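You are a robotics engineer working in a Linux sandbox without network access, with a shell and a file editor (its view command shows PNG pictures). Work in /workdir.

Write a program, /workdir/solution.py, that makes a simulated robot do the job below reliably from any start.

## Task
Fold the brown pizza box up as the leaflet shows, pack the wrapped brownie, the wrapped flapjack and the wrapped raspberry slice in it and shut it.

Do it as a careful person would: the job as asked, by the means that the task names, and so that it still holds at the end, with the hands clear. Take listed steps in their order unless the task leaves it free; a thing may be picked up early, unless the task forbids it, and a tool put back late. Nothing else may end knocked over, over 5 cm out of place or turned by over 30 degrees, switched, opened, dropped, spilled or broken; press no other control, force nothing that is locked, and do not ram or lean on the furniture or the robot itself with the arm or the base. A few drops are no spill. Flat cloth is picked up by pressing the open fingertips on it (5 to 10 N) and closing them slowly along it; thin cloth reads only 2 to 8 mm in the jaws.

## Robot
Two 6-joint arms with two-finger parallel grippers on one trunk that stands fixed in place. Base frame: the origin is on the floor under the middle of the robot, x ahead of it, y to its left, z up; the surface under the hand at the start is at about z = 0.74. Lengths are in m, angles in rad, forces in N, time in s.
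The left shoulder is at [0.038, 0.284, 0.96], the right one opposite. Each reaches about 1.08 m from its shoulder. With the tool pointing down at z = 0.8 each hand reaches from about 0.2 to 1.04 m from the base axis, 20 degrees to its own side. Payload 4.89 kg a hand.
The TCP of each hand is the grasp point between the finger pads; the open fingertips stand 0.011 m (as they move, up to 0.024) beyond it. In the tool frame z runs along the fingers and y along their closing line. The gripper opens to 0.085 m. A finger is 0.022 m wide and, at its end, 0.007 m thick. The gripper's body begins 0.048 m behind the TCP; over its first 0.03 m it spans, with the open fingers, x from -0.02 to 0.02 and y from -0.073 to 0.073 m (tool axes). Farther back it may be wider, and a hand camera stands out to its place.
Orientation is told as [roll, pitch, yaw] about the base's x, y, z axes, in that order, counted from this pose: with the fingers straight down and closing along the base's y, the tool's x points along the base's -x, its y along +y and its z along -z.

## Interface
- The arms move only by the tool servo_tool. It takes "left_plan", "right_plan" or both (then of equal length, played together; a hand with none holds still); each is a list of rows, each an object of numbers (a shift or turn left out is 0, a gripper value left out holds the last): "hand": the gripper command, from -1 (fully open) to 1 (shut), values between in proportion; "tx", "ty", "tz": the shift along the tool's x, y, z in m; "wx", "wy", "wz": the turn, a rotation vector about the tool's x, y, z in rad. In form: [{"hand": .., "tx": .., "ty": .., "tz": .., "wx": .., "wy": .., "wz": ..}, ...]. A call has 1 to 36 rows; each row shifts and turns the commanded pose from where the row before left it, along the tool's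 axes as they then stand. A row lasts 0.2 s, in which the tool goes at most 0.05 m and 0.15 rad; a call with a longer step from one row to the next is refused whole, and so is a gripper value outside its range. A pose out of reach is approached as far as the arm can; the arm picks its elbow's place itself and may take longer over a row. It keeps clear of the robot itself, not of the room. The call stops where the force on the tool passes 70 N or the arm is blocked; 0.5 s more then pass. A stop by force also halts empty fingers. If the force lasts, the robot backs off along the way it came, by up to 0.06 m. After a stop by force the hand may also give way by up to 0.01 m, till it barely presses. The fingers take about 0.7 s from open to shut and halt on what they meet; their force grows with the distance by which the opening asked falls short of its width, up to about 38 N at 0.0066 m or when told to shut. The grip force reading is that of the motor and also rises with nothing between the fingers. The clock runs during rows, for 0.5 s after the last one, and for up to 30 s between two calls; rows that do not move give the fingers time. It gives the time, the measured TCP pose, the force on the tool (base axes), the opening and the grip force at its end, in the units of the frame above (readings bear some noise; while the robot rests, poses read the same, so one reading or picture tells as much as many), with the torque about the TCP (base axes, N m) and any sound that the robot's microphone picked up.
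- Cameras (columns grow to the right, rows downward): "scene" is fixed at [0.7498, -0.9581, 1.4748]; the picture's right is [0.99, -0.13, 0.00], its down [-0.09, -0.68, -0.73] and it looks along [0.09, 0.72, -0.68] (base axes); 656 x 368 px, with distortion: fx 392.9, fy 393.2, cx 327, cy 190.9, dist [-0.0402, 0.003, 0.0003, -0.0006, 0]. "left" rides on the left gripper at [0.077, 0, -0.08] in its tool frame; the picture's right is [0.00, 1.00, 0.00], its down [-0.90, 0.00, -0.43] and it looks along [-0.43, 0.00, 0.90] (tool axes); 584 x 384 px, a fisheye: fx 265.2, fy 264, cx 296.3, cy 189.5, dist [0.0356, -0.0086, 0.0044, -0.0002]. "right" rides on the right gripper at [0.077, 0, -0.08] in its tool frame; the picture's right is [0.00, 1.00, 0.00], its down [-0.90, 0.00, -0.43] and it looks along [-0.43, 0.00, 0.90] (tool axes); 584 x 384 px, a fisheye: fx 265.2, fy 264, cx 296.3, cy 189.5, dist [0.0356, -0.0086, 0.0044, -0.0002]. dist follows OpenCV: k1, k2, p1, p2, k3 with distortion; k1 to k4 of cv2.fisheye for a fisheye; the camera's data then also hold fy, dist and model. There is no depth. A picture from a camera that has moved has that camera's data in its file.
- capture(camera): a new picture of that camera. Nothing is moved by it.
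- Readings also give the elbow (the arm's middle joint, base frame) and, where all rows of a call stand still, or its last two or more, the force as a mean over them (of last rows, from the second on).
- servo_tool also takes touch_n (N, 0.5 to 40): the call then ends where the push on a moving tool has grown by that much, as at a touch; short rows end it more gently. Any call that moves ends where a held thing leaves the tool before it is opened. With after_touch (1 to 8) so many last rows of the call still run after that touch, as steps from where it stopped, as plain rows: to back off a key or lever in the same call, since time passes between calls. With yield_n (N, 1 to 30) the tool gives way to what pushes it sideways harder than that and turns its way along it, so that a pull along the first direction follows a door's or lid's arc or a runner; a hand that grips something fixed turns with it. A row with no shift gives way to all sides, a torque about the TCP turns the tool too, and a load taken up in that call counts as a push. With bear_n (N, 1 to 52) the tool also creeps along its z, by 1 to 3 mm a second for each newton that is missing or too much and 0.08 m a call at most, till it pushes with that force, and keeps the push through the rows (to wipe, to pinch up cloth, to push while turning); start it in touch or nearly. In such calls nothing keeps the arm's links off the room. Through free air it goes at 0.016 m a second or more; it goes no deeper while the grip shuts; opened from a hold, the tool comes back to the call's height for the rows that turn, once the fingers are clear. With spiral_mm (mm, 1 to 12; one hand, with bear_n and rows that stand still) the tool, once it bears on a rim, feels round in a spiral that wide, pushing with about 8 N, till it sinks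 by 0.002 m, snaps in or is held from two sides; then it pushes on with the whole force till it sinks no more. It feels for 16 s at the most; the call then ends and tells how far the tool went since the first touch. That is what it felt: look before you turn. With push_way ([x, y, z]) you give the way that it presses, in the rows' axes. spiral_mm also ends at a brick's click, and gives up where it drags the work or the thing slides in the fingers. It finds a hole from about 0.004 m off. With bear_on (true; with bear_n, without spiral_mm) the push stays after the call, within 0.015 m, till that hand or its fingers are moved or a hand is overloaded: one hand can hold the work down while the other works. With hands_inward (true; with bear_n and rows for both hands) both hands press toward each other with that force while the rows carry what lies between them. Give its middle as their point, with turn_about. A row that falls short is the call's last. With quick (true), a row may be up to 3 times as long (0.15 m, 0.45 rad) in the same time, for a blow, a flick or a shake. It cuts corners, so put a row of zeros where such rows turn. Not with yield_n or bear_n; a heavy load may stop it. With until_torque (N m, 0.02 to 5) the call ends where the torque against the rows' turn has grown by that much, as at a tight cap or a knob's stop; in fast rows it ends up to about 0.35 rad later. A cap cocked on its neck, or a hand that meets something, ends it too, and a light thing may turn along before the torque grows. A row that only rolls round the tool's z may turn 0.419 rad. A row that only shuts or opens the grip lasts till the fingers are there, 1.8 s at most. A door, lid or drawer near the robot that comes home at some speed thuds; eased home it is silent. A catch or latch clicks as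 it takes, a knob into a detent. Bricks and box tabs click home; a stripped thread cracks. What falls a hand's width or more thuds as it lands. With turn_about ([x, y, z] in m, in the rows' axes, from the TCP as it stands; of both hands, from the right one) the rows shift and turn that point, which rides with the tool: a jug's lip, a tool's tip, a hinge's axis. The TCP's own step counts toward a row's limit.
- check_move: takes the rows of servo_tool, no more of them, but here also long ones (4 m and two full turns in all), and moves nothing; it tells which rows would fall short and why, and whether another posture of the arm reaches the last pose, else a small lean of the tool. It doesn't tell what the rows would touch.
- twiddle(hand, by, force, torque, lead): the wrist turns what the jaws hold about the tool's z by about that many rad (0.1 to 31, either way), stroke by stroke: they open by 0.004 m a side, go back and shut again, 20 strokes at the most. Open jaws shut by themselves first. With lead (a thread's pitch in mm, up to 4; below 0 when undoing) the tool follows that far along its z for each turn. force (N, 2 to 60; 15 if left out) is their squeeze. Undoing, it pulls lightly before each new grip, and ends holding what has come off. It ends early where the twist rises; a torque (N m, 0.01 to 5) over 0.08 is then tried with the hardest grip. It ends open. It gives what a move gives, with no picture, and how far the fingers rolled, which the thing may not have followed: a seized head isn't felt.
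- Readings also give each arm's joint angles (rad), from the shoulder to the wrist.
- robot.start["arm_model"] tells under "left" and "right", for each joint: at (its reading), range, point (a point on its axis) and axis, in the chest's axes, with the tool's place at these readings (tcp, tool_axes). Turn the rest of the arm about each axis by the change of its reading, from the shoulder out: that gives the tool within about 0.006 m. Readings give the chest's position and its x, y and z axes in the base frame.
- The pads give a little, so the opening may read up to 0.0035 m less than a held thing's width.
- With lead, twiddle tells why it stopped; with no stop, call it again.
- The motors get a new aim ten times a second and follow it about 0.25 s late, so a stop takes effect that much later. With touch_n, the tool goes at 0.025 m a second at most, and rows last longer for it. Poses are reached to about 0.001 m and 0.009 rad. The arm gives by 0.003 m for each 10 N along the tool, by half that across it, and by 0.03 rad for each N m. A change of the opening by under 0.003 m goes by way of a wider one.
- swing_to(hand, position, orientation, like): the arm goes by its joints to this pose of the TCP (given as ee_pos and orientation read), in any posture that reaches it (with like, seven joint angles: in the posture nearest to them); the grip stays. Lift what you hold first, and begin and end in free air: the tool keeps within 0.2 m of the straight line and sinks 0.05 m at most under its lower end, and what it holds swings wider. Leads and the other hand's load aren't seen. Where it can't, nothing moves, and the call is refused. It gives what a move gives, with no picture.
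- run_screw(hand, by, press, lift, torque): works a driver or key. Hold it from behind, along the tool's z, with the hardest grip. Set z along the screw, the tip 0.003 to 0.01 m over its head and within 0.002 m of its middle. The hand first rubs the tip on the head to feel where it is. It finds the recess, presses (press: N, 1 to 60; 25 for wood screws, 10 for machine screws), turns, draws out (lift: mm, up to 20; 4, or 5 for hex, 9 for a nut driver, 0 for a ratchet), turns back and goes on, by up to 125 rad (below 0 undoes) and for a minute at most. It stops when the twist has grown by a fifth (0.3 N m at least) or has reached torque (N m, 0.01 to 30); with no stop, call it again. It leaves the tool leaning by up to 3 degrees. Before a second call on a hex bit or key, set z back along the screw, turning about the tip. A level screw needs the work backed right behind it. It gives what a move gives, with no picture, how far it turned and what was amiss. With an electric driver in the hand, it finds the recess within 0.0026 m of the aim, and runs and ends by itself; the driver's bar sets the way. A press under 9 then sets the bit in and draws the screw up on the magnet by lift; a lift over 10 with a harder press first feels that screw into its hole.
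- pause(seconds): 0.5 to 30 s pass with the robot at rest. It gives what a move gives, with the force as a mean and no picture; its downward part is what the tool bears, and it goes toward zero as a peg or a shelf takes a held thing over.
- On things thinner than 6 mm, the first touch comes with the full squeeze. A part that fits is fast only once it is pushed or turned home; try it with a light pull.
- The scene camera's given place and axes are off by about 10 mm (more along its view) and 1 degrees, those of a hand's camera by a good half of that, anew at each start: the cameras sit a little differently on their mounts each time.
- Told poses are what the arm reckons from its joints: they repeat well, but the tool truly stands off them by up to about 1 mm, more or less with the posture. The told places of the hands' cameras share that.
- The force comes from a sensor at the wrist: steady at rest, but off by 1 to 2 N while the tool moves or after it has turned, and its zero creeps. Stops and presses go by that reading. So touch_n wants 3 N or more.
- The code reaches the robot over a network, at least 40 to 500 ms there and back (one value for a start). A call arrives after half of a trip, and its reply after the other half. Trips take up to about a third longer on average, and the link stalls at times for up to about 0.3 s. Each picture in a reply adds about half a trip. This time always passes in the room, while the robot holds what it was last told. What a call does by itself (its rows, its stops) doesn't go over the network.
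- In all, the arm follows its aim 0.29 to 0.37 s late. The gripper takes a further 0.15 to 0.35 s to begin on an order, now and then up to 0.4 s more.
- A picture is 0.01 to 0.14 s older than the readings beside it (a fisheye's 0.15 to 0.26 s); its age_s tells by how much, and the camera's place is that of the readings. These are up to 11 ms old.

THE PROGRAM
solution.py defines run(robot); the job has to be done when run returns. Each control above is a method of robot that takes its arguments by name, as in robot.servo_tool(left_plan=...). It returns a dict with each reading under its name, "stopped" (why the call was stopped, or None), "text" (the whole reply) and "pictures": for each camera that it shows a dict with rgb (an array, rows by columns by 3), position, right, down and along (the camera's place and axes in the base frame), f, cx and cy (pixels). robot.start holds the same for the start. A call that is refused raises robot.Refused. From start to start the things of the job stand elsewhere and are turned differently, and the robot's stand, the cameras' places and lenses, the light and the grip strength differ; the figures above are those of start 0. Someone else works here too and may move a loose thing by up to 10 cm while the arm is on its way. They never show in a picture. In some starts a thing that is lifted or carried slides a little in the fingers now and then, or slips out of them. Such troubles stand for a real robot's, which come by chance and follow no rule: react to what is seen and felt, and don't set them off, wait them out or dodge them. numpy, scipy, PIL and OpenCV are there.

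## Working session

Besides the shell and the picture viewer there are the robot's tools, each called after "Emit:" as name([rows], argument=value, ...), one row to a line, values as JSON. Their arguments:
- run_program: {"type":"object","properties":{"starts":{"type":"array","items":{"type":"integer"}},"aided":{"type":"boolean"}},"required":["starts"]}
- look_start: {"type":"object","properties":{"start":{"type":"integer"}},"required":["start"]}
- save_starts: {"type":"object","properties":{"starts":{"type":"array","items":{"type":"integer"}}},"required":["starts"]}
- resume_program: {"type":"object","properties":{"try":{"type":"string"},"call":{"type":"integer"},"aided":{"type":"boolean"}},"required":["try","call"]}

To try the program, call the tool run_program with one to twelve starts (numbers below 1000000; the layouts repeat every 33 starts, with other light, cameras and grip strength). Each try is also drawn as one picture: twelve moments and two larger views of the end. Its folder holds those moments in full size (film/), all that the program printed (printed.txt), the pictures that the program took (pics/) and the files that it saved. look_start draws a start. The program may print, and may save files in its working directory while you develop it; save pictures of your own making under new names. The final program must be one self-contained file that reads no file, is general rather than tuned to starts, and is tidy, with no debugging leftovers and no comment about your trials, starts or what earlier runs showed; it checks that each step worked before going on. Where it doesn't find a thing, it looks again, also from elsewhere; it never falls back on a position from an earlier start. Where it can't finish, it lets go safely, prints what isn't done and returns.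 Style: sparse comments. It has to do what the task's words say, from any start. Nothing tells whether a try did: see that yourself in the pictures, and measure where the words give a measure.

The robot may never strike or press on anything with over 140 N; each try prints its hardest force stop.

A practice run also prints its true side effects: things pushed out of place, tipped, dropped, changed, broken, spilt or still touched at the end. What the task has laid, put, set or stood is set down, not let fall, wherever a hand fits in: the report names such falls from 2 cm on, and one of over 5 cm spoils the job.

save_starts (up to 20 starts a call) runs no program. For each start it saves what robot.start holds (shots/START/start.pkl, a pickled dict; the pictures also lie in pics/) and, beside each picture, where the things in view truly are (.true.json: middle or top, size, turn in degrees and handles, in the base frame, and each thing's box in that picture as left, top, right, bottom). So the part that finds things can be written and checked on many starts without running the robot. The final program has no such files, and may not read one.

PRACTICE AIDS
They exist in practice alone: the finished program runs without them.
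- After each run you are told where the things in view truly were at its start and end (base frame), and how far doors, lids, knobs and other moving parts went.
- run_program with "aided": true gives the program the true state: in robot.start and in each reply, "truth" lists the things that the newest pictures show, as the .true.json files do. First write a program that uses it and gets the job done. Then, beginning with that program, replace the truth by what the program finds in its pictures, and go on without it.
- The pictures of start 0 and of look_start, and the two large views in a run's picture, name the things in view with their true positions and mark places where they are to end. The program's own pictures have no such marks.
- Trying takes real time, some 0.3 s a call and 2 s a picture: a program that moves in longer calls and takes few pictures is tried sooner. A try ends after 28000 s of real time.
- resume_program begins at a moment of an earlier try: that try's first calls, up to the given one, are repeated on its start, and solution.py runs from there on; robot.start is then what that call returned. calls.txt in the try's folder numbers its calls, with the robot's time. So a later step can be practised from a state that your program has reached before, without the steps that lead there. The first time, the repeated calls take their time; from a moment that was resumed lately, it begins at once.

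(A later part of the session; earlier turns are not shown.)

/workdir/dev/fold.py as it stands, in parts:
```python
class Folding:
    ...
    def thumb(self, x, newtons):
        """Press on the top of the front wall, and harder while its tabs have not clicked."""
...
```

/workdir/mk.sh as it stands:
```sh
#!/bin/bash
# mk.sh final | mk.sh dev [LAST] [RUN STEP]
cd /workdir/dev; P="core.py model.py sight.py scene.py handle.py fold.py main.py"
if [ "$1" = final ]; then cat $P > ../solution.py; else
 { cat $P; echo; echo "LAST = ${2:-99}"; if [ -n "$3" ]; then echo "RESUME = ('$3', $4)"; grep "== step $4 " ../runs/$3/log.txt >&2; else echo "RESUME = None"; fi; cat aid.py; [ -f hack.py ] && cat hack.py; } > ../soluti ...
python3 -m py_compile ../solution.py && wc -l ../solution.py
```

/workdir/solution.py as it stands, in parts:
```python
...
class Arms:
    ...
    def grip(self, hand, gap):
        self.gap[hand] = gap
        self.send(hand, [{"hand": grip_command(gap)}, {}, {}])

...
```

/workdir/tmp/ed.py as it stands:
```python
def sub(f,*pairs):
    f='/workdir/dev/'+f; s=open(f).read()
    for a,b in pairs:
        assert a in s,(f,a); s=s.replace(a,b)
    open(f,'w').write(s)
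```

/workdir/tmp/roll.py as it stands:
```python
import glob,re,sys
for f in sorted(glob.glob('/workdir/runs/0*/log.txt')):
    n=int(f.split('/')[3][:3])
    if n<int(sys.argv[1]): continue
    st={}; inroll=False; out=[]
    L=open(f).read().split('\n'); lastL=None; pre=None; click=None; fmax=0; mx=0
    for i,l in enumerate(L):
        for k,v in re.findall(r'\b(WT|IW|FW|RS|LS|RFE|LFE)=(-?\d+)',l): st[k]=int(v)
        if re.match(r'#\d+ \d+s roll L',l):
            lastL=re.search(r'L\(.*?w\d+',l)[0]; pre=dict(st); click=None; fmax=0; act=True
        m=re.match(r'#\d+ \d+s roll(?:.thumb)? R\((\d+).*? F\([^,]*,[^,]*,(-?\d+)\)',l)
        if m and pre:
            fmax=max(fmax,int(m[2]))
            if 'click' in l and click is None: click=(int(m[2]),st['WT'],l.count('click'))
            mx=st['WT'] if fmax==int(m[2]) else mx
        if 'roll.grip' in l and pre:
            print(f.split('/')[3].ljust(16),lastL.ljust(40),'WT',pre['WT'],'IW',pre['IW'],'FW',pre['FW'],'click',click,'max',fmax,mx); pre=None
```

```bash
cd /workdir && cat dev/fold.py
```

```text
class Folding:
    """The leaflet's folds. Card springs back by some two fifths, so each fold is bent well past its angle."""

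    def __init__(self, scene):
        self.scene, self.arms = scene, scene.arms

    def pose(self, *args):
        return self.scene.box.pose(*args)

    def hold(self, hand, x, y, lean=20, z=CARD, newtons=45):
        """Press the card down with both fingertips, leaning away from the other hand."""
        side, low = OUTWARD[hand], z + 11 * unit(lean)[1]
        pose = lambda up: self.pose((x, y, low + up), 180 - 90 * side, (0, side * lean), OPEN)
        self.arms.travel(hand, pose(max(65 - z, 20)), self.scene.air())
        self.scene.check()
        self.arms.follow(hand, [pose(max(65 - z, 20))])
        if self.arms.lower(hand, pose(0)) > 6:
            raise Trouble("something is in the way on the box")
        self.arms.bear(hand, newtons)

    def pry(self, hand, hinge, out, length, camera):
        """Raise a flat panel by the friction of one pad on its edge. Gives the hinge's place as felt."""
        arms, hinge, out = self.arms, np.array(hinge, float), np.array(out, float)

        def pad(along, z):
            return self.pose((*(hinge + along * out), z), camera, 4.5 * out, OPEN, out)

        def pushed():
            return (arms.force(hand) - zero) @ self.scene.box.axes[:, :2] @ out

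        arms.travel(hand, pad(length + 7, 70), self.scene.air(95))
        self.scene.check()
        if arms.lower(hand, pad(length + 7, 3)) > 3:
            raise Trouble("something is in the way beside the box")
        zero, at = arms.force(hand), length - 5.0
        arms.follow(hand, [pad(length + 5, -1.8), pad(at, -1.8)], step=0.006)
        for _ in range(5):
            if pushed() > 13.5:
                break
            at -= np.clip((16 - pushed()) / 2.0, 1.0, 5.0)
            arms.follow(hand, [pad(at, -1.8)])
        felt = (arms.pose(hand)[0] - pad(length, 0)[0]) @ self.scene.box.axes[:, :2] @ out / MM
        felt = felt if pushed() > 8 and abs(felt) < 8 else -1.0
        arc = [(at - felt) * unit(angle) * [1, 0.92] for angle in np.linspace(5, 52, 10)]
        arms.follow(hand, [pad(felt + u, v) for u, v in arc])
        return hinge + (felt + 0.5) * out

    def bend(self, hinge, out, length, camera, top, seconds, lean=4):
        """Pry a panel up with the right hand, push it over to that angle, keep it there and let it come back."""
        out = np.array(out, float)
        hinge = self.pry("right", hinge, out, length, camera)

        def pad(angle):
            along, normal = unit(angle), unit(angle - 90)
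            u, v = 1.5 * normal + (length * along - [1.5, 10] if angle <= 86 else (length - 10) * along - [1, 0])
            tilt = np.interp(angle, [90, 130], [4, lean]) * out
            return self.pose((*(hinge + u * out), max(v + 1.5, 1.5)), camera, tilt, OPEN, out)

        self.arms.follow("right", [pad(a) for a in np.linspace(58, top, int((top - 58) / 6) + 1)])
        self.arms.wait(seconds)
        self.arms.follow("right", [pad(a) for a in np.linspace(top, 0.5 * top, 9)])
        self.arms.rise("right", self.scene.air())

    def confirm(self, hand, y, hinge, rest, least, doubt=6):
        """Look whether a panel now stands."""
        scene = self.scene
        scene.expect(hinge, rest, 90)
        scene.watch(hand, y)
        angle = scene.measure(scene.check(20)[hand], hinge, -21 if "ear" in hinge else 0, 120)
        scene.doubts[hinge] = doubt
        if angle < least:
            raise Trouble(f"the {hinge if isinstance(hinge, str) else hinge[0]} stands at only {angle:.0f} degrees")

    def side(self, sx):
        self.scene.watch("right")
        self.hold("left", 40 if sx < 0 else -10, 50)
        self.bend((sx * SIDE_X, -25), (sx, 0), WALL, 270, 150, 12)
        self.scene.watch("left")
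        for sy in (-1, 1):
            self.scene.expect(("ear", sx, sy), -6, 10)
        self.confirm("right", -130, ("side", sx), 84, 70)

    def ear(self, sx, sy):
        scene, arms = self.scene, self.arms
        hand, other = HANDS[::sy]

        def stylus(angle, off=0.0, z=10.0):
            along, normal = unit(90 + angle), unit(angle)
            x, y = [SIDE_X, EAR_Y] + 38 * along + (1.5 + off + [11, 7] @ np.abs(normal)) * normal
            return self.pose((sx * x, sy * y, z), 180, normal * [-8 if sx < 0 else 0, 24 * sy])

        if other not in arms.bearing:
            scene.watch(hand)
            self.hold(other, 0, -48 * sy)
        arms.travel(hand, stylus(0, 20, 65), scene.air(95))
        if arms.lower(hand, stylus(0, 20), 6) > 3:
            raise Trouble("something is in the way beside the ear")
        arms.follow(hand, [stylus(a) for a in np.linspace(0, 158, 20)])
        arms.wait(6)
        arms.follow(hand, [stylus(a) for a in np.linspace(158, 72, 9)])
        arms.rise(hand, scene.air(95))
        self.confirm(hand, None, ("ear", sx, sy), 90, 55, 8)

    def nudge_side(self, sx):
        pose = lambda x: self.pose((sx * (x + 11), 60, 38), 180, (0, 22))
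        self.arms.travel("left", pose(SIDE_X + 24), self.scene.air(95))
        self.arms.follow("left", [pose(SIDE_X - 1.5)] * 3 + [pose(SIDE_X + 14)], step=0.008)
        self.arms.rise("left", self.scene.air(95))

    def front(self):
        """Curl the front wall and the inner wall up together."""
        scene, arms = self.scene, self.arms
        if "right" not in arms.bearing:
            scene.watch("left")
            self.hold("right", 0, -48)
        for sx in (1, -1):
            self.nudge_side(sx)
        self.pry("left", (0, 151), (0, 1), FRONT_EDGE - 151, 180)
        arc = [[END_Y, 1.5] + 57 * unit(angle) + 27 * unit(angle + 90) for angle in np.linspace(0, 78, 20)]
        pad = lambda y, z: self.pose((0, y - 1.5, z), 180, (0, 4), OPEN, (0, 1))
        arms.follow("left", [pad(*point) for point in [(172, 34), (160, 29), (153, 27), *arc]], step=0.005)
        arms.wait(2)
        arms.follow("left", [pad(110, 85), pad(150, 105)])
        scene.expect("top", 4, 5)
        scene.expect("inner", 52, 20)
        self.confirm("left", 200, "front", 40, 20, 15)

    def thumb(self, x, newtons):
        """Press on the top of the front wall, and harder while its tabs have not clicked."""
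        arms = self.arms
        pose = lambda z: self.pose((x, 88, z), 270, (0, -20))
        arms.travel("right", pose(72), self.scene.air(110))
        zero = arms.force("right")[2]
        for z in (60, 54, *range(50, 25, -3)):
            arms.follow("right", [pose(z)], step=0.004)
            if arms.force("right")[2] - zero > (newtons if arms.clicks >= 2 else 45):
                break
        arms.follow("right", [pose(60), pose(90)])

    def roll(self):
        """Roll the inner wall over into the tray, squeeze the two walls together and press the tabs home."""
        scene, arms = self.scene, self.arms
        if "right" not in arms.bearing:
            scene.watch("left", 200)
            self.hold("right", 0, -48)
        pad = lambda y, z, lean=22, gap=48: self.pose((-46, y, z), 180, (-6, lean), gap, (0, -1))
        arms.travel("left", pad(192, 110), scene.air())
        arms.follow("left", [pad(192, 56)])
        over = [(153, 60), (126, 66), (102, 70), (80, 72), (58, 69)]
        down = [pad(y, z, lean, (99.5 - y) / unit(lean)[0]) for y, z, lean in [
            (55, 57, 22), (58, 47, 22), (63, 38, 20), (69, 30, 16), (76, 24, 10), (82, 20, 4), (88, 16, 0)]]
        arms.follow("left", [pad(*point) for point in over], step=0.008)
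        for pose in down:
            arms.follow("left", [pose] * 2, step=0.005)
        arms.follow("left", [self.pose((-46, 93.2, 14), 180, (-6, 0), 4)] * 4)
        arms.rise("right", scene.air(95))
        arms.shift("left", -0.005 * UP)
        self.thumb(64, 33)
        if arms.clicks < 2:
            arms.follow("left", [*down[-2::-1], pad(58, 69), pad(58, 110, gap=OPEN)], step=0.005)
            for hinge, rest in (("front", 52), ("top", 38), ("inner", 74)):
                scene.expect(hinge, rest, 20)
            raise Trouble("the tabs did not click into their slots")
        arms.grip("left", 40)
        arms.rise("left", scene.air())
        arms.settle("left")
        for hinge, angle in (("front", 90), ("top", 87), ("inner", 93), (("side", -1), 89), (("side", 1), 89),
                             (("ear", -1, 1), 90), (("ear", 1, 1), 90)):
            scene.expect(hinge, angle, 1.5)
        scene.watch("left", 200)
        self.thumb(-10, 38)
        scene.watch("right")
        scene.check(30)

    def wing(self, sx):
        self.scene.watch("right", -380)
        self.hold("left", 22 if sx < 0 else -10, -200, 22)
        self.bend((sx * WING_X, -280), (sx, 0), WING, 270, 160, 10)
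        self.confirm("right", -350, ("wing", sx), 92, 80)

    def flap(self):
        """Bent only so far that it springs against the front wall and keeps the lid shut."""
        self.scene.watch("right", -380)
        self.hold("left", 0, -188, 25)
        self.bend((0, -LID_FRONT), (0, -1), FLAP, 180, 108, 5, 18)
        self.confirm("right", -350, "flap", 55, 42, 8)

    def steady(self):
        if "left" not in self.arms.bearing:
            self.scene.watch("right", -330)
            self.hold("left", 0, 93, 35, WALL + 1, 22)

    def confirm_lid(self, rest, least):
        """Look from behind whether the lid has come up."""
        scene = self.scene
        scene.expect("back", rest, 15)
        self.arms.travel("right", self.pose((0, -360, 250), 270, (0, -10), OPEN), scene.air(220))
        if scene.measure(*scene.look("right"), "back", 0, 90) < least:
            raise Trouble("the lid has not come up")

    def lift(self):
        """Pinch the near wing and swing the lid upright."""
        scene, arms = self.scene, self.arms
        self.steady()

        def pinch(angle, back=0.0, gap=None):
            (y, z), (c, s) = [END_Y - 262, 13.5] + back * unit(125), unit(angle)
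            return *self.pose((-WING_X, y * c + z * s - END_Y, 1.5 - y * s + z * c), 270, (0, angle - 35), 3)[:2], gap

        arms.travel("right", pinch(0, 55, 30), scene.air())
        if arms.lower("right", pinch(0), 6) > 4:
            raise Trouble("the fingers did not get round the wing")
        arms.grip("right", 0)
        if not 1 < arms.width("right") < 8:
            raise Trouble("the wing is not between the fingers")
        scene.expect("back", 27, 30)
        arms.follow("right", [pinch(angle) for angle in np.linspace(0, 88, 23)])
        arms.wait(8)
        if arms.width("right") < 1:
            raise Trouble("the wing slipped out of the fingers")
        arms.grip("right", 30)
        arms.follow("right", [pinch(88, 50)])
        self.confirm_lid(28, 10)

    @staticmethod
    def on_lid(back, lid, along, off):
        """The y and z of a point so far along the lid and off its outer face, with the two hinges at these angles."""
        (y, z), (c, s) = WALL * unit(back), unit(back + lid)
        return np.array([-END_Y - y - along * c - off * s, 1.5 + z + along * s - off * c])

    def crease(self):
        """Stroke the lid over from behind, so that its own hinge takes the bend."""
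        scene, arms = self.scene, self.arms
        self.steady()

        def tips(back, lid, along, lean):
            off = 1.5 + 11 * abs(unit(back + lid + lean)[1])
            return self.pose((0, *self.on_lid(back, lid, along, off)), 270, (0, -lean))

        arms.travel("right", self.pose((0, -360, 65), 270, (0, -40)), scene.air(220))
        arms.follow("right", [self.pose((0, -295, 65), 270, (0, -40))])
        arms.follow("right", [tips(*point) for point in [
            (35, 0, 165, 40), (50, 2, 165, 38), (65, 5, 160, 35), (80, 10, 140, 35), (90, 18, 100, 35),
            (92, 30, 70, 35), (92, 45, 70, 32), (91, 62, 75, 28)]], step=0.015)
        arms.wait(5)
        arms.follow("right", [tips(*point) for point in [
            (91, 45, 72, 32), (85, 30, 70, 35), (60, 15, 70, 35)]], step=0.015)
        scene.expect("lid", 35, 20)
        self.confirm_lid(48, 22)

    def span(self, rise):
        """The right hand's open fingers across the back wall and the lid, which stands so many degrees open."""
        y = 85 * unit(rise + 11)[0] - 2
        z = 1.5 + WALL + 1.5 / unit(rise)[0] + y * np.tan(np.radians(rise))
        return self.pose((0, y - END_Y, z), 180, (0, -rise - 11), OPEN, (0, 1))

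    def clamp(self, *rises, **options):
        for rise in rises:
            self.arms.follow("right", [self.span(rise)], **options)

    def tuck(self):
        """The right hand lowers the lid while the left guides the flap in behind the front wall."""
        scene, arms = self.scene, self.arms
        self.steady()

        def finger(back, lid, along):
            return self.pose((0, *self.on_lid(back, lid, along, 3) - 3.5 * unit(35)), 180, (0, -35), OPEN, (0, 1))

        def guide(y, z):
            return self.pose((0, y + 10.8, z - 2.3), 90, (0, 12), OPEN)

        way = [(45, 15, 75), (65, 22, 70), (80, 27, 70), (92, 33, 68), (92, 45, 70), (91, 57, 73)]
        if scene.angles["lid"] > 45:
            # Pushed far from its hinge, a lid that is bent so far would catch on the back ears.
            way = [(38, 15, 45), (50, 45, 22), (70, 45, 14), (92, 45, 14), (92, 52, 40), way[-1]]
        arms.travel("right", finger(*way[0]), scene.air(100))
        if not arms.follow("right", [finger(*point) for point in way[1:]], step=0.012, touch_n=25):
            arms.follow("right", [finger(*way[0])], step=0.012)
            raise Trouble("the lid jams")
        self.clamp(25, step=0.008)
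        arms.shift("left", scene.box.axes @ [0, 0.008, 0.02])
        arms.shift("left", scene.box.axes @ [0, 0.04, 0.02])
        arms.settle("left")
        arms.travel("left", guide(130, 78), scene.air(0))
        self.clamp(20, step=0.008)
        for point in [(108, 78), (100, 70), (91, 64), (82.5, 61)]:
            arms.follow("left", [guide(*point)], step=0.005)
        self.clamp(16, 12, 9, step=0.003, turn=0.03)
        arms.follow("left", [guide(100, 62), guide(130, 90)])

    def shut(self):
        scene, arms = self.scene, self.arms
        if scene.angles["lid"] < 70:
            self.tuck()
        else:
            arms.travel("right", self.span(25), scene.air(200))
            self.clamp(16, 9, step=0.005)
        self.clamp(4, 1, -1, step=0.003, turn=0.03)
        pat = lambda z: self.pose((0, 66, WALL + z), 90, (0, 12), OPEN)
        arms.travel("left", pat(30), scene.air(90))
        arms.lower("left", pat(5), 10)
        arms.wait(10)
        arms.shift("right", scene.box.axes @ [0, -0.005, 0.004])
        arms.rise("right", scene.air(200))
        for hinge in ("back", "lid", "flap", ("wing", -1), ("wing", 1), ("ear", -1, -1), ("ear", 1, -1)):
            scene.expect(hinge, 90, 3)
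        arms.travel("left", self.pose((0, 180, 120), 90, (0, 45), OPEN), scene.air())
        arms.wait(3)
        angle = scene.measure(*scene.look("left"), "lid", 30, 96)
        if angle < 70:
            for hinge, rest in (("back", 52), ("lid", 55), ("flap", 45)):
                scene.expect(hinge, rest, 20)
        if angle < 86:
            raise Trouble("the lid did not stay shut")
```

```bash
cd /workdir && cat dev/core.py dev/main.py; python3 tmp/roll.py 47
```

```text
"""Folds the pizza box, packs the three bars in it and shuts it."""
import re

import cv2
import numpy as np
from scipy.optimize import least_squares
from scipy.spatial import cKDTree
from scipy.spatial.transform import Rotation

MM = 1e-3
UP = np.array([0.0, 0.0, 1.0])
HANDS = ("left", "right")
OUTWARD = {"left": 1, "right": -1}
DOWN = np.diag([-1.0, 1.0, -1.0])
SHIFT, TURN = ("tx", "ty", "tz"), ("wx", "wy", "wz")
OPEN = 85.2


class Trouble(Exception):
    """A step that could not be done."""


def spin(vector):
    return Rotation.from_rotvec(vector).as_matrix()


def unit(degrees):
    a = np.radians(degrees)
    return np.array([np.cos(a), np.sin(a)])


def direction(vector):
    return float(np.degrees(np.arctan2(vector[1], vector[0])))


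def wrap(degrees, period=360.0):
    return (degrees + period / 2) % period - period / 2


def attitude(camera, lean=(0.0, 0.0)):
    """Tool axes: fingers down, the camera toward that bearing, the top leaning so many degrees to x and y."""
    tilt = spin(np.radians([-lean[1], lean[0], 0.0]))
    return tilt @ spin(UP * np.radians(camera - 180.0)) @ DOWN


def bearings(axes):
    """The inverse of attitude."""
    top = -axes[:, 2]
    level = np.hypot(top[0], top[1])
    lean = np.degrees(np.arctan2(level, top[2])) * top[:2] / max(level, 1e-9)
    side = spin(np.radians([lean[1], -lean[0], 0.0])) @ axes[:, 0]
    return direction(side) % 360.0, lean


def finger_reach(gap):
    """How far the fingertips stand beyond the TCP at an opening, in mm."""
    return float(np.interp(gap, [0, 8, 21, 32, 43, 54, 64, 75, OPEN],
                           [24.1, 24.6, 24.3, 23.6, 22.4, 20.5, 18.2, 15.0, 11.1]))


def grip_command(gap):
    return float(np.interp(gap, [0, 7.7, 21.3, 43.2, 64.4, OPEN], [1, 0.8, 0.5, 0, -0.5, -1]))


class Frame:
    """A place and heading on the table; its points are in mm."""

    def __init__(self, x, y, heading, z):
        self.origin, self.heading = np.array([x, y, z], float), float(heading)
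        self.axes = spin(UP * np.radians(heading))

    def world(self, point):
        return self.origin + MM * np.asarray(point, float) @ self.axes.T

    def local(self, point):
        return (np.asarray(point) - self.origin) @ self.axes / MM

    def shifted(self, dx, dy, dz=0.0):
        x, y, z = self.world([dx, dy, dz])
        return Frame(x, y, self.heading, z)

    def toward(self, other, share):
        x, y, z = self.origin + share * (other.origin - self.origin)
        return Frame(x, y, self.heading + share * (other.heading - self.heading), z)

    def apart(self, other):
        return np.linalg.norm((other.origin - self.origin)[:2]) / MM

    def moved(self, other):
        """About how far the rim of the tray goes from this pose to the other."""
        return self.apart(other) + 2 * abs(wrap(other.heading - self.heading))

    def pose(self, point, camera, lean=(0.0, 0.0), gap=0.0, pad=(0.0, 0.0)):
        """The hand with its fingertips' middle at the point, or with the tip of the pad that lies toward `pad`."""
        axes = self.axes @ attitude(camera, lean)
        side = np.sign(np.round((self.axes @ [*pad, 0.0]) @ axes[:, 1], 6))
        return self.world(point) - MM * axes @ [0.0, side * gap / 2, finger_reach(gap)], axes, gap


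class Arms:
    """Turns poses into servo rows and keeps track of the commanded poses."""

    def __init__(self, robot):
        self.robot, self.reply = robot, robot.start
        self.aim = {hand: self.pose(hand) for hand in HANDS}
        self.gap = {hand: OPEN for hand in HANDS}
        self.bearing, self.clicks = set(), 0

    def pose(self, hand):
        turn = Rotation.from_euler("xyz", self.reply[hand + "_orientation"]).as_matrix()
        return np.array(self.reply[hand + "_ee_pos"]), turn @ DOWN

    def tip(self, hand):
        place, axes = self.pose(hand)
        return place + MM * finger_reach(self.width(hand)) * axes[:, 2]

    def take(self, reply):
        self.reply = reply
        self.clicks += sum(line.count("click") for line in reply["text"].splitlines() if line.startswith("heard"))

    def force(self, hand):
        return np.array(self.reply[hand + "_ft_force"])

    def width(self, hand):
        return self.reply[hand + "_grip_width"] / MM

    def rows(self, hand, way, step, turn):
        """The rows through the poses, and for each the index of the pose that it leads to."""
        place, axes = self.aim[hand]
        rows, legs = [], []
        for leg, (goal, goal_axes, gap) in enumerate(way):
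            twist = Rotation.from_matrix(axes.T @ goal_axes).as_rotvec()
            count = int(np.ceil(max(np.linalg.norm(goal - place) / step, np.linalg.norm(twist) / turn, 1e-6)))
            for _ in range(count):
                row = dict(zip(SHIFT + TURN, map(float, [*(axes.T @ (goal - place) / count), *(twist / count)])))
                if gap is not None and gap != self.gap[hand]:
                    row["hand"], self.gap[hand] = grip_command(gap), gap
                rows.append(row)
                legs.append(leg)
                axes = axes @ spin(twist / count)
            place = goal
        return rows, legs

    def send(self, hand, rows, **options):
        self.take(self.robot.servo_tool(**{hand + "_plan": rows}, **options))
        self.bearing.discard(hand)
        place, axes = self.aim[hand]
        for row in rows:
            place = place + axes @ [row.get(key, 0.0) for key in SHIFT]
            axes = axes @ spin([row.get(key, 0.0) for key in TURN])
        self.aim[hand] = place, axes
        if self.reply["stopped"]:
            self.aim[hand], self.gap[hand] = self.pose(hand), None
        return not self.reply["stopped"]

    def follow(self, hand, way, step=0.045, turn=0.14, slips=4, **options):
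        """Go through the poses, also where something slips from the fingers; False if stopped otherwise."""
        rows, legs = self.rows(hand, way, step, turn)
        for first in range(0, len(rows), 36):
            if not self.send(hand, rows[first:first + 36], **options):
                slip = re.search(r"row (\d+).*left the tool", self.reply["stopped"])
                if not (slip and slips):
                    return False
                leg = legs[min(first + int(slip[1]), len(legs)) - 1]
                return self.follow(hand, way[leg:], step, turn, slips - 1, **options)
        return True

    def together(self, ways):
        """The hands through their poses at once, a row for each."""
        plans = {hand + "_plan": self.rows(hand, way, 1, 1)[0] for hand, way in ways.items()}
        self.take(self.robot.servo_tool(**plans))
        for hand in ways:
            self.aim[hand] = self.pose(hand)
            self.bearing.add(hand)

    def shift(self, hand, by, gap=None, **options):
        place, axes = self.aim[hand]
        return self.follow(hand, [(place + np.asarray(by), axes, gap)], **options)

    def settle(self, hand):
        """In free air: take the pose as read for the commanded one."""
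        self.send(hand, [{}, {}])
        self.aim[hand] = self.pose(hand)

    def grip(self, hand, gap):
        self.gap[hand] = gap
        self.send(hand, [{"hand": grip_command(gap)}, {}, {}])

    def wait(self, seconds):
        self.take(self.robot.pause(seconds=seconds))

    def lower(self, hand, pose, newtons=8, step=0.005):
        """Gently down to the pose; gives by how many mm a touch stopped the hand short of it."""
        self.follow(hand, [pose], step=step, touch_n=newtons)
        return (self.pose(hand)[0][2] - pose[0][2]) / MM

    def bear(self, hand, newtons, way=None, **options):
        """Press down, and keep pressing along the way, or with none while the other hand works."""
        down = (self.aim[hand][1].T @ -UP).tolist()
        if way:
            self.follow(hand, way, bear_n=newtons, push_way=down, **options)
        else:
            self.send(hand, [{}] * 6, bear_n=newtons, bear_on=True, push_way=down)
        self.aim[hand] = self.pose(hand)
        self.bearing.add(hand)

    def relief(self):
        """A step back toward the robot if the last call was at the end of the arm's reach."""
        return np.array([-0.025 * ("out of reach" in self.reply["text"]), 0.0, 0.0])

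    def rise(self, hand, height):
        """Straight up till the TCP is at least that high."""
        bore = hand in self.bearing
        climb = height - self.aim[hand][0][2]
        if climb > 0.002 and not self.shift(hand, UP * climb):
            self.shift(hand, UP * (height - self.aim[hand][0][2]) + self.relief())
        if bore:
            self.settle(hand)

    def travel(self, hand, pose, height):
        """Up to that height, across without winding up the wrist, and down to the pose."""
        goal, goal_axes, gap = pose
        if hand in self.bearing:
            self.rise(hand, height)
        back = np.zeros(3)
        for _ in range(3):
            place, axes = self.aim[hand]
            start = np.array([*place[:2], max(place[2], height)]) + back
            end = np.array([*goal[:2], max(goal[2], height)])
            (camera, lean), (goal_camera, goal_lean) = bearings(axes), bearings(goal_axes)
            swing = np.hypot(goal_camera - camera, np.linalg.norm(goal_lean - lean))
            count = int(np.ceil(max(np.linalg.norm(end - start) / 0.044, swing / 7.5, 1)))
            way = [(start, axes, None)]
            for u in np.linspace(0, 1, count + 1)[1:]:
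                way.append((start + u * (end - start),
                            attitude(camera + u * (goal_camera - camera), lean + u * (goal_lean - lean)), gap))
            if self.follow(hand, way + [pose]):
                miss = np.linalg.norm(self.pose(hand)[0] - goal)
                if 0.0008 < miss < 0.006:
                    self.aim[hand] = self.pose(hand)[0], self.aim[hand][1]
                    self.follow(hand, [pose])
                if np.linalg.norm(self.pose(hand)[0] - goal) < 0.002:
                    return
            elif np.linalg.norm(self.force(hand)) > 25:
                break
            back = self.relief()
            self.settle(hand)
        raise Trouble(f"the {hand} hand did not get to {np.round(goal, 3)}")


class Job:
    TRAY_Y, LID_Y = -0.065, 0.0

    def __init__(self, robot):
        self.scene = scene = Scene(robot)
        self.arms, self.handling = scene.arms, Handling(scene)
        folding, ends = Folding(scene), (-1, 1)
        self.steps = [
            ("find the blank", None, scene.survey),
            ("find the bars", None, scene.find_bars, list(SLOTS)),
            *[("fold the sides up", self.TRAY_Y, folding.side, sx) for sx in ends],
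            *[("turn the ears in", self.TRAY_Y, folding.ear, sx, sy) for sy in ends for sx in ends],
            ("fold the front wall up", self.TRAY_Y, folding.front),
            ("lock the inner wall", self.TRAY_Y, folding.roll),
            *[("fold the wings up", self.LID_Y, folding.wing, sx) for sx in ends],
            ("fold the flap up", self.LID_Y, folding.flap),
            *[("pack the " + name, self.LID_Y, self.handling.pack, name) for name in SLOTS],
            ("raise the lid", self.LID_Y, folding.lift),
            ("bend the lid over", None, folding.crease),
            ("shut the lid", None, folding.shut)]

    def let_go(self):
        """Put down what is held and lift both hands clear."""
        arms, scene = self.arms, self.scene
        if scene.held:
            self.handling.put_aside()
        for hand in HANDS:
            if 1 < arms.width(hand) < 30:
                arms.grip(hand, 36)
            arms.rise(hand, scene.air(200))
            arms.settle(hand)

    def attempt(self, title, place, step, *args):
        scene = self.scene
        for tries in range(5):
            try:
                if tries:
                    self.let_go()
                    if scene.bars:
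                        scene.find_box()
                        scene.find_bars(set(SLOTS) - set(scene.packed))
                if place is not None:
                    self.handling.arrange(place)
                step(*args)
                return True
            except (Trouble, scene.robot.Refused) as trouble:
                print(f"Could not {title} yet: {trouble}.")
        return False

    def work(self, first=0):
        for index in range(first, len(self.steps)):
            if not self.attempt(*self.steps[index]):
                print("Not done:", ", ".join(dict.fromkeys(step[0] for step in self.steps[index:])) + ".")
                break
        else:
            print("The box is folded, packed and shut.")
        try:
            self.let_go()
            for hand in self.scene.inmost():
                self.scene.go(hand, 0.5, 0.36 * OUTWARD[hand], 0.28)
        except (Trouble, self.scene.robot.Refused) as trouble:
            print(f"The hands are not back: {trouble}.")


def run(robot):
    Job(robot).work()
047_start108     L(-45.6,93.7,14.8) F(0,3,0) w11          WT 55 IW 121 FW 90 click (3, 81, 2) max 36 91
047_start142     L(-46.4,93.0,16.3) F(-0,-1,7) w10        WT 56 IW 121 FW 90 click (27, 81, 2) max 34 88
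047_start176     L(-45.1,93.9,18.0) F(-0,2,8) w11         WT 54 IW 122 FW 90 click (27, 80, 2) max 35 90
047_start211     L(-45.4,93.9,17.6) F(-2,0,9) w11         WT 55 IW 121 FW 90 click (35, 80, 2) max 35 80
047_start246     L(-45.9,92.5,18.5) F(-1,0,8) w12         WT 52 IW 122 FW 90 click (5, 81, 2) max 35 91
047_start281     L(-45.6,92.8,17.7) F(-2,2,7) w11         WT 55 IW 121 FW 90 click (27, 81, 2) max 37 84
047_start317     L(-46.1,93.7,16.9) F(0,-0,7) w11         WT 56 IW 121 FW 90 click (26, 80, 2) max 32 88
047_start351     L(-45.5,93.6,18.1) F(-2,-0,12) w11       WT 55 IW 121 FW 90 click (27, 80, 2) max 36 83
047_start37      L(-45.1,92.5,16.3) F(1,-4,3) w10         WT 56 IW 121 FW 90 click (1, 80, 2) max 35 90
047_start387     L(-45.2,92.9,16.2) F(-1,-4,7) w10        WT 56 IW 121 FW 90 click (21, 80, 2) max 34 90
047_start421     L(-45.1,94.1,16.6) F(-0,-1,4) w12        WT 55 IW 121 FW 90 click (20, 81, 2) max 34 90
049_start500     L(-45.3,92.8,17.3) F(0,1,9) w12          WT 53 IW 121 FW 90 click (21, 81, 2) max 35 91
049_start503     L(-46.4,93.0,16.3) F(-2,-1,2) w11        WT 55 IW 121 FW 90 click (20, 80, 2) max 34 88
049_start521     L(-45.5,92.7,18.1) F(0,0,7) w11          WT 55 IW 121 FW 90 click (23, 81, 2) max 36 87
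049_start522     L(-45.4,91.8,17.7) F(-0,-2,5) w11        WT 54 IW 122 FW 90 click (4, 80, 2) max 37 91
049_start523     L(-46.4,92.0,14.9) F(1,-6,2) w10         WT 56 IW 122 FW 91 click None max 36 70
049_start523     L(-44.7,89.1,19.1) F(1,-15,7) w12        WT 60 IW 119 FW 90 click None max 36 70
049_start523     L(-45.7,86.2,21.1) F(2,-19,10) w13       WT 63 IW 117 FW 90 click None max 38 70
049_start523     L(-44.8,89.8,21.3) F(3,-8,10) w36        WT 68 IW 112 FW 90 click (23, 80, 2) max 38 88
049_start524     L(-45.2,91.8,17.9) F(-1,-2,7) w11        WT 55 IW 121 FW 90 click (20, 81, 2) max 37 81
049_start525     L(-45.3,91.4,18.1) F(1,-2,6) w12         WT 54 IW 122 FW 90 click (24, 81, 2) max 38 91
049_start526     L(-46.3,93.8,16.5) F(2,-2,4) w11         WT 56 IW 121 FW 90 click None max 38 69
049_start526     L(-45.1,92.2,19.6) F(3,-3,7) w37         WT 67 IW 113 FW 90 click (20, 80, 2) max 35 89
050_start523     L(-46.1,92.1,14.6) F(1,-6,3) w10         WT 56 IW 121 FW 90 click None max 0 0
051_start523     L(-45.8,92.4,15.7) F(0,-6,3) w10         WT 56 IW 121 FW 90 click None max 0 0
052_start523     L(-42.9,94.3,18.5) F(2,13,6) w39         WT 57 IW 117 FW 90 click None max 0 0
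055_start556     L(-45.7,94.7,16.8) F(-1,3,7) w9          WT 59 IW 121 FW 90 click (30, 80, 2) max 38 82
055_start559     L(-45.5,93.0,17.0) F(-0,-4,6) w9         WT 58 IW 121 FW 90 click (48, 81, 2) max 48 81
055_start563     L(-45.9,93.8,16.2) F(-1,-1,6) w9         WT 57 IW 122 FW 91 click (32, 80, 2) max 36 81
055_start571     L(-45.8,93.0,16.1) F(-0,-6,5) w9         WT 58 IW 121 FW 90 click (48, 80, 2) max 48 80
055_start581     L(-45.4,94.0,16.3) F(-2,2,8) w9          WT 58 IW 121 FW 90 click (48, 81, 2) max 48 81
055_start590     L(-45.4,94.0,19.0) F(-3,6,8) w11         WT 54 IW 122 FW 90 click (26, 80, 2) max 36 82
```

```bash
cd /workdir && for s in 559 571 581 556; do echo "== $s"; grep -E "^#[0-9]+ [0-9]+s roll" runs/055_start$s/log.txt | sed -n '10,40p' | cut -c1-190; done
```

```text
== 559
#263 520s roll L(-45.2,86.7,22.0) F(-1,-0,2) w22 WT=31 IW=125 RS=87 LS=87 stop 2 (left hand): the held thing left the tool;  one
#264 522s roll L(-45.1,88.3,21.2) F(2,-8,0) w18 WT=38 IW=124
#265 524s roll L(-45.2,90.7,20.3) F(-0,-2,-1) w27 WT=40 IW=120 stop 2 (left hand): the held thing left the tool;  one
#266 524s roll L(-45.2,91.0,18.4) F(1,-8,3) w12 IW=124 WT=49 RS=88 LS=88
#267 526s roll L(-45.5,93.0,17.0) F(-0,-4,6) w9 IW=121 WT=58
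#268 527s roll.rise.shift R(-2.1,-48.1,61.8) F(-0,-0,-0) w85 box=(747,-74,742)1/t0 IW=120 WT=59
#269 528s roll.rise.settle R(-2.2,-48.2,62.6) F(-0,-0,-1) w85
#270 529s roll.shift L(-44.7,93.4,17.0) F(-5,1,18) w9
#271 532s roll.thumb.travel R(64.2,87.9,72.5) F(-0,-1,0) w0 WT=60
#272 533s roll.thumb R(64.1,87.5,61.0) F(-0,-0,1) w0 box=(747,-73,742)1/t0
#273 535s roll.thumb R(64.6,87.9,54.9) F(-1,-2,4) w0 IW=119
#274 536s roll.thumb R(64.7,88.1,54.6) F(-1,-1,8) w0 BW=-1
#275 537s roll.thumb R(64.7,88.1,54.4) F(-3,-2,14) w0 box=(748,-73,742)1/t0
#276 538s roll.thumb R(64.9,88.0,54.5) F(-4,-3,19) w0 WT=61
#277 539s roll.thumb R(65.0,88.2,54.3) F(-6,-3,24) w0 box=(748,-73,742)1/t1 IW=118
#278 540s roll.thumb R(65.0,88.2,54.2) F(-7,-4,30) w0 WT=62
#279 541s roll.thumb R(65.2,88.4,54.0) F(-9,-4,35) w0 box=(748,-73,743)1/t1 IW=116 WT=63
#280 542s roll.thumb R(65.0,88.5,53.8) F(-10,-5,38) w0 IW=114 WT=66
#281 543s roll.thumb R(65.3,88.2,52.7) F(-11,-6,42) w0 IW=104 WT=76 LS=89 RS=89
#282 544s roll.thumb R(65.3,88.3,52.2) F(-13,-6,48) w0 IW=100 WT=81 heard: click, click
#283 546s roll.thumb R(65.0,88.4,89.6) F(0,-0,-1) w0 box=(748,-73,742)1/t0 IW=99 BW=0
#284 549s roll.grip L(-45.0,93.9,17.2) F(-1,-0,-0) w39 box=(748,-72,742)1/t0 WT=80
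#285 550s roll.rise.shift L(-45.8,94.2,107.7) F(-1,1,0) w39
#286 551s roll.settle L(-45.8,94.2,107.5) F(-0,0,-0) w39
#287 555s roll.watch.travel L(-0.6,200.3,190.3) F(2,-2,-3) w85
#288 558s roll.thumb.travel R(-8.6,88.2,71.8) F(-1,-0,-0) w0
#289 558s roll.thumb.travel R(-9.6,88.5,71.9) F(-0,-0,0) w0
#290 560s roll.thumb R(-10.0,88.6,60.9) F(0,-0,0) w0
#291 561s roll.thumb R(-9.5,88.6,54.9) F(-0,-0,0) w0
#292 562s roll.thumb R(-9.5,88.5,53.2) F(-1,-1,6) w0
#293 563s roll.thumb R(-9.5,88.6,53.0) F(-2,-1,10) w0
== 571
#300 559s roll L(-45.5,86.4,24.1) F(3,2,2) w22 WT=30 IW=124 stop 2 (left hand): the held thing left the tool;  one
#301 561s roll L(-45.9,89.3,22.3) F(1,-3,4) w18 WT=43 IW=121 RS=87 LS=87
#302 563s roll L(-45.8,90.8,17.1) F(1,-4,1) w13 WT=52 RS=88 LS=88 stop 2 (left hand): the held thing left the tool;  one
#303 564s roll L(-46.0,93.0,16.9) F(2,-7,2) w13 IW=122 WT=53 FW=91
#304 566s roll L(-45.8,93.0,16.1) F(-0,-6,5) w9 IW=121 WT=58 FW=90
#305 567s roll.rise.shift R(-2.0,-47.4,62.9) F(0,-0,-0) w85 box=(748,-77,742)0/t0 IW=120 WT=59
#306 568s roll.rise.settle R(-2.0,-47.4,63.2) F(0,-0,-1) w85 box=(748,-76,741)0/t0
#307 569s roll.shift L(-44.6,94.7,15.9) F(-3,-1,18) w9 WT=60
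#308 572s roll.thumb.travel R(63.5,88.0,71.8) F(0,0,0) w0 box=(748,-76,742)0/t0
#309 573s roll.thumb R(64.1,88.1,60.6) F(1,0,0) w0 IW=119
#310 574s roll.thumb R(63.7,87.9,55.0) F(1,0,2) w0
#311 576s roll.thumb R(63.7,88.0,54.6) F(-0,-1,9) w0
#312 576s roll.thumb R(63.7,88.3,54.3) F(-1,-1,14) w0 WT=61
#313 577s roll.thumb R(63.8,88.3,54.2) F(-2,-2,18) w0
#314 578s roll.thumb R(63.8,88.5,54.2) F(-4,-2,23) w0 IW=118 BW=-1
#315 579s roll.thumb R(63.8,88.6,54.0) F(-5,-3,28) w0 WT=62
#316 580s roll.thumb R(64.1,88.5,53.8) F(-8,-2,33) w0 IW=116 WT=63
#317 581s roll.thumb R(64.3,88.6,53.5) F(-9,-4,39) w0 box=(748,-76,742)0/t1 IW=114 WT=66
#318 582s roll.thumb R(64.2,88.2,53.3) F(-10,-5,42) w0 box=(749,-76,742)0/t1 IW=110 WT=70
#319 583s roll.thumb R(64.2,88.0,52.2) F(-12,-6,48) w0 IW=100 WT=80 LS=89 RS=89 heard: click, click
#320 584s roll.thumb R(64.0,88.1,90.1) F(0,-0,-0) w0 box=(749,-76,742)0/t0 WT=81 BW=0
#321 587s roll.grip L(-45.6,94.8,16.1) F(1,-0,0) w39 box=(749,-76,741)0/t0 WT=79
#322 588s roll.rise.shift L(-46.6,94.6,107.5) F(1,0,-0) w39
#323 590s roll.settle L(-46.4,94.4,107.6) F(1,-0,-0) w39
#324 593s roll.watch.travel L(0.0,200.5,190.4) F(-2,-2,-0) w85
#325 595s roll.thumb.travel R(-10.0,88.5,71.7) F(1,-0,0) w0
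#326 596s roll.thumb R(-10.1,88.2,59.8) F(1,-0,-0) w0
#327 597s roll.thumb R(-9.9,88.3,54.2) F(1,-0,0) w0
#328 598s roll.thumb R(-10.0,88.3,53.2) F(-1,-1,6) w0 box=(749,-76,742)0/t0
#329 600s roll.thumb R(-10.0,88.4,53.0) F(-2,-1,12) w0 box=(749,-76,741)0/t0
#330 600s roll.thumb R(-10.0,88.6,52.8) F(-4,-2,18) w0 box=(749,-76,742)0/t0
== 581
#282 588s roll L(-46.1,87.7,24.3) F(-1,2,2) w22 WT=29 IW=125 stop 2 (left hand): the held thing left the tool;  one
#283 589s roll L(-46.0,88.7,23.6) F(-0,-2,7) w20 WT=34 RS=87 LS=87
#284 591s roll L(-45.8,92.1,18.4) F(-1,-3,6) w13 WT=50 IW=122
#285 593s roll L(-45.4,94.0,16.3) F(-2,2,8) w9 IW=121 WT=58 RS=88 LS=88
#286 594s roll.rise.shift R(-1.3,-45.1,20.3) F(-1,-0,1) w85 box=(746,-75,742)1/t0 IW=120 WT=59 stop 2 (right hand): the held thing left the tool;  one
#287 596s roll.rise.shift R(-0.2,-45.2,82.8) F(-0,0,-0) w85 box=(747,-75,742)1/t0
#288 597s roll.rise.settle R(-0.0,-45.1,82.8) F(-0,0,-0) w85
#289 598s roll.shift L(-44.3,92.8,16.0) F(-2,1,10) w9
#290 601s roll.thumb.travel R(63.6,87.9,71.5) F(-0,0,-0) w0 WT=60
#291 603s roll.thumb R(64.0,87.2,59.3) F(-1,1,0) w0
#292 604s roll.thumb R(63.7,87.0,55.1) F(-1,-1,4) w0
#293 605s roll.thumb R(63.8,87.1,54.8) F(-2,-1,11) w0 IW=119
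#294 606s roll.thumb R(63.8,87.3,54.7) F(-4,-1,16) w0
#295 607s roll.thumb R(63.8,87.6,54.8) F(-6,-3,21) w0 WT=61 BW=-1
#296 608s roll.thumb R(63.8,87.8,54.7) F(-7,-3,25) w0
#297 610s roll.thumb R(63.9,88.0,54.7) F(-8,-3,30) w0 box=(747,-75,742)1/t1 IW=118
#298 611s roll.thumb R(64.1,88.0,54.6) F(-11,-2,35) w0 box=(748,-75,742)1/t1 WT=62
#299 612s roll.thumb R(64.4,87.9,54.3) F(-11,-4,40) w0 box=(748,-75,743)1/t1 IW=116 WT=64
#300 613s roll.thumb R(64.3,87.5,53.1) F(-14,-4,45) w0 IW=106 WT=74 LS=89 RS=89
#301 614s roll.thumb R(64.6,87.7,52.6) F(-12,-5,48) w0 IW=100 WT=81 heard: click, click
#302 615s roll.thumb R(64.0,87.0,88.7) F(-1,0,-0) w0 box=(748,-75,742)1/t0 IW=99 BW=0
#303 619s roll.grip L(-44.4,92.5,16.8) F(0,-1,0) w39 box=(748,-74,742)1/t0 IW=100 WT=80
#304 620s roll.rise.shift L(-44.9,93.1,110.6) F(-0,-0,-1) w39
#305 621s roll.settle L(-45.0,93.1,110.2) F(-0,-0,-0) w39
#306 625s roll.watch.travel L(0.5,199.1,190.3) F(0,-3,1) w85
#307 626s roll.watch.travel L(0.2,200.0,190.4) F(0,-2,1) w85
#308 628s roll.thumb.travel R(-10.0,86.6,71.6) F(-1,-0,-0) w0
#309 629s roll.thumb.travel R(-10.3,88.5,72.3) F(-0,0,-0) w0
#310 632s roll.thumb R(-10.6,89.3,60.6) F(-0,-1,0) w0
#311 633s roll.thumb R(-10.4,89.5,54.3) F(0,-0,-0) w0
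#312 634s roll.thumb R(-10.3,89.6,54.0) F(-2,-1,7) w0
== 556
#269 526s roll L(-45.7,89.5,21.4) F(3,-3,2) w20 box=(747,-74,741)2/t0 WT=34 IW=125 RS=87 LS=87
#270 528s roll L(-45.9,93.0,18.5) F(0,-3,4) w13 WT=49 IW=123
#271 530s roll L(-45.7,94.7,16.8) F(-1,3,7) w9 WT=59 IW=121 RS=88 LS=88
#272 532s roll.rise.shift R(-3.1,-43.6,61.9) F(-0,-1,-0) w85 IW=120
#273 533s roll.rise.settle R(-2.9,-43.5,62.0) F(-0,-1,-0) w85 WT=60
#274 534s roll.shift L(-45.2,94.3,16.7) F(-5,7,18) w9
#275 536s roll.thumb.travel R(64.2,87.7,71.7) F(-0,-0,0) w0 IW=119
#276 538s roll.thumb R(64.0,87.5,60.4) F(0,-0,0) w0
#277 540s roll.thumb R(63.7,87.6,55.0) F(-2,-1,4) w0 WT=61
#278 541s roll.thumb R(63.9,87.7,54.7) F(-1,-1,11) w0
#279 542s roll.thumb R(63.8,87.9,54.5) F(-3,-1,16) w0 box=(747,-74,742)2/t0 IW=118
#280 543s roll.thumb R(63.9,87.7,54.1) F(-4,-2,20) w0 box=(748,-74,742)2/t0 IW=117 WT=62
#281 544s roll.thumb R(64.1,87.6,53.7) F(-5,-3,24) w0 IW=112 WT=68
#282 545s roll.thumb R(64.1,87.6,52.3) F(-9,-5,30) w0 IW=100 WT=80 LS=89 RS=89 heard: click, click
#283 546s roll.thumb R(64.1,87.7,52.2) F(-8,-3,33) w0 WT=81 BW=-1
#284 547s roll.thumb R(64.2,87.6,52.0) F(-9,-4,38) w0 box=(748,-74,742)2/t1 IW=99 WT=82
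#285 548s roll.thumb R(64.1,87.9,88.9) F(-0,0,0) w0 box=(748,-74,742)2/t0 IW=98 BW=0
#286 551s roll.grip L(-45.8,93.7,15.5) F(2,2,-1) w40 WT=81
#287 553s roll.rise.shift L(-46.4,92.7,106.5) F(0,1,-2) w40
#288 554s roll.settle L(-46.5,92.7,106.4) F(-0,1,-2) w40
#289 558s roll.watch.travel L(0.4,200.2,191.2) F(5,7,-2) w85
#290 558s roll.watch.travel L(-0.4,199.6,189.8) F(4,7,-2) w85
#291 561s roll.thumb.travel R(-9.4,87.4,71.9) F(0,-0,0) w0
#292 562s roll.thumb R(-9.5,87.9,60.6) F(0,0,1) w0
#293 564s roll.thumb R(-10.0,88.5,54.2) F(0,-0,1) w0
#294 565s roll.thumb R(-9.8,88.4,53.1) F(-1,-0,6) w0
#295 566s roll.thumb R(-9.7,88.5,52.9) F(-2,-1,10) w0
#296 567s roll.thumb R(-9.8,88.5,52.7) F(-4,-1,16) w0
#297 568s roll.thumb R(-9.7,88.5,52.6) F(-7,-1,22) w0
#298 569s roll.thumb R(-9.4,88.8,52.0) F(-7,-2,27) w0 WT=84 IW=95 BW=-1
#299 570s roll.thumb R(-9.6,88.4,51.5) F(-8,-3,31) w0 WT=90 IW=91
```

```bash
cd /workdir/tmp && python3 - <<'E'
from ed import sub
sub('../dev/fold.py',
('for z in (60, 54, *range(50, 25, -3)):','for z in (60, 54, *range(50, 16, -3)):'),
('(newtons if arms.clicks >= 2 else 45)','(newtons if arms.clicks >= 2 else 54)'),
('''        self.thumb(64, 33)
        if arms.clicks < 2:
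''','''        self.thumb(64, 33)
        if arms.clicks < 2:
            arms.grip("left", 8.5)
            self.thumb(64, 33)
        if arms.clicks < 2:
'''))
E
cd /workdir && grep -n "arms.clicks" dev/fold.py && ./mk.sh final && awk 'length>120' solution.py | wc -l && grep -n "#" solution.py; cat tmp/ed.py
```

```text
138:            if arms.force("right")[2] - zero > (newtons if arms.clicks >= 2 else 54):
161:        if arms.clicks < 2:
164:        if arms.clicks < 2:
1418 ../solution.py
0
251:# The blank in mm, from the middle of its floor: y runs to the front wall, z up from the table.
257:# The least and the most brightness, warmth and redness, as logs relative to the table.
605:# Where a hand overlooks the table from: x, y, height, and its lean.
754:# Card creeps under dragging fingers, so they go this much farther.
1310:            # Pushed far from its hinge, a lid that is bent so far would catch on the back ears.
def sub(f,*pairs):
    f='/workdir/dev/'+f; s=open(f).read()
    for a,b in pairs:
        assert a in s,(f,a); s=s.replace(a,b)
    open(f,'w').write(s)
```

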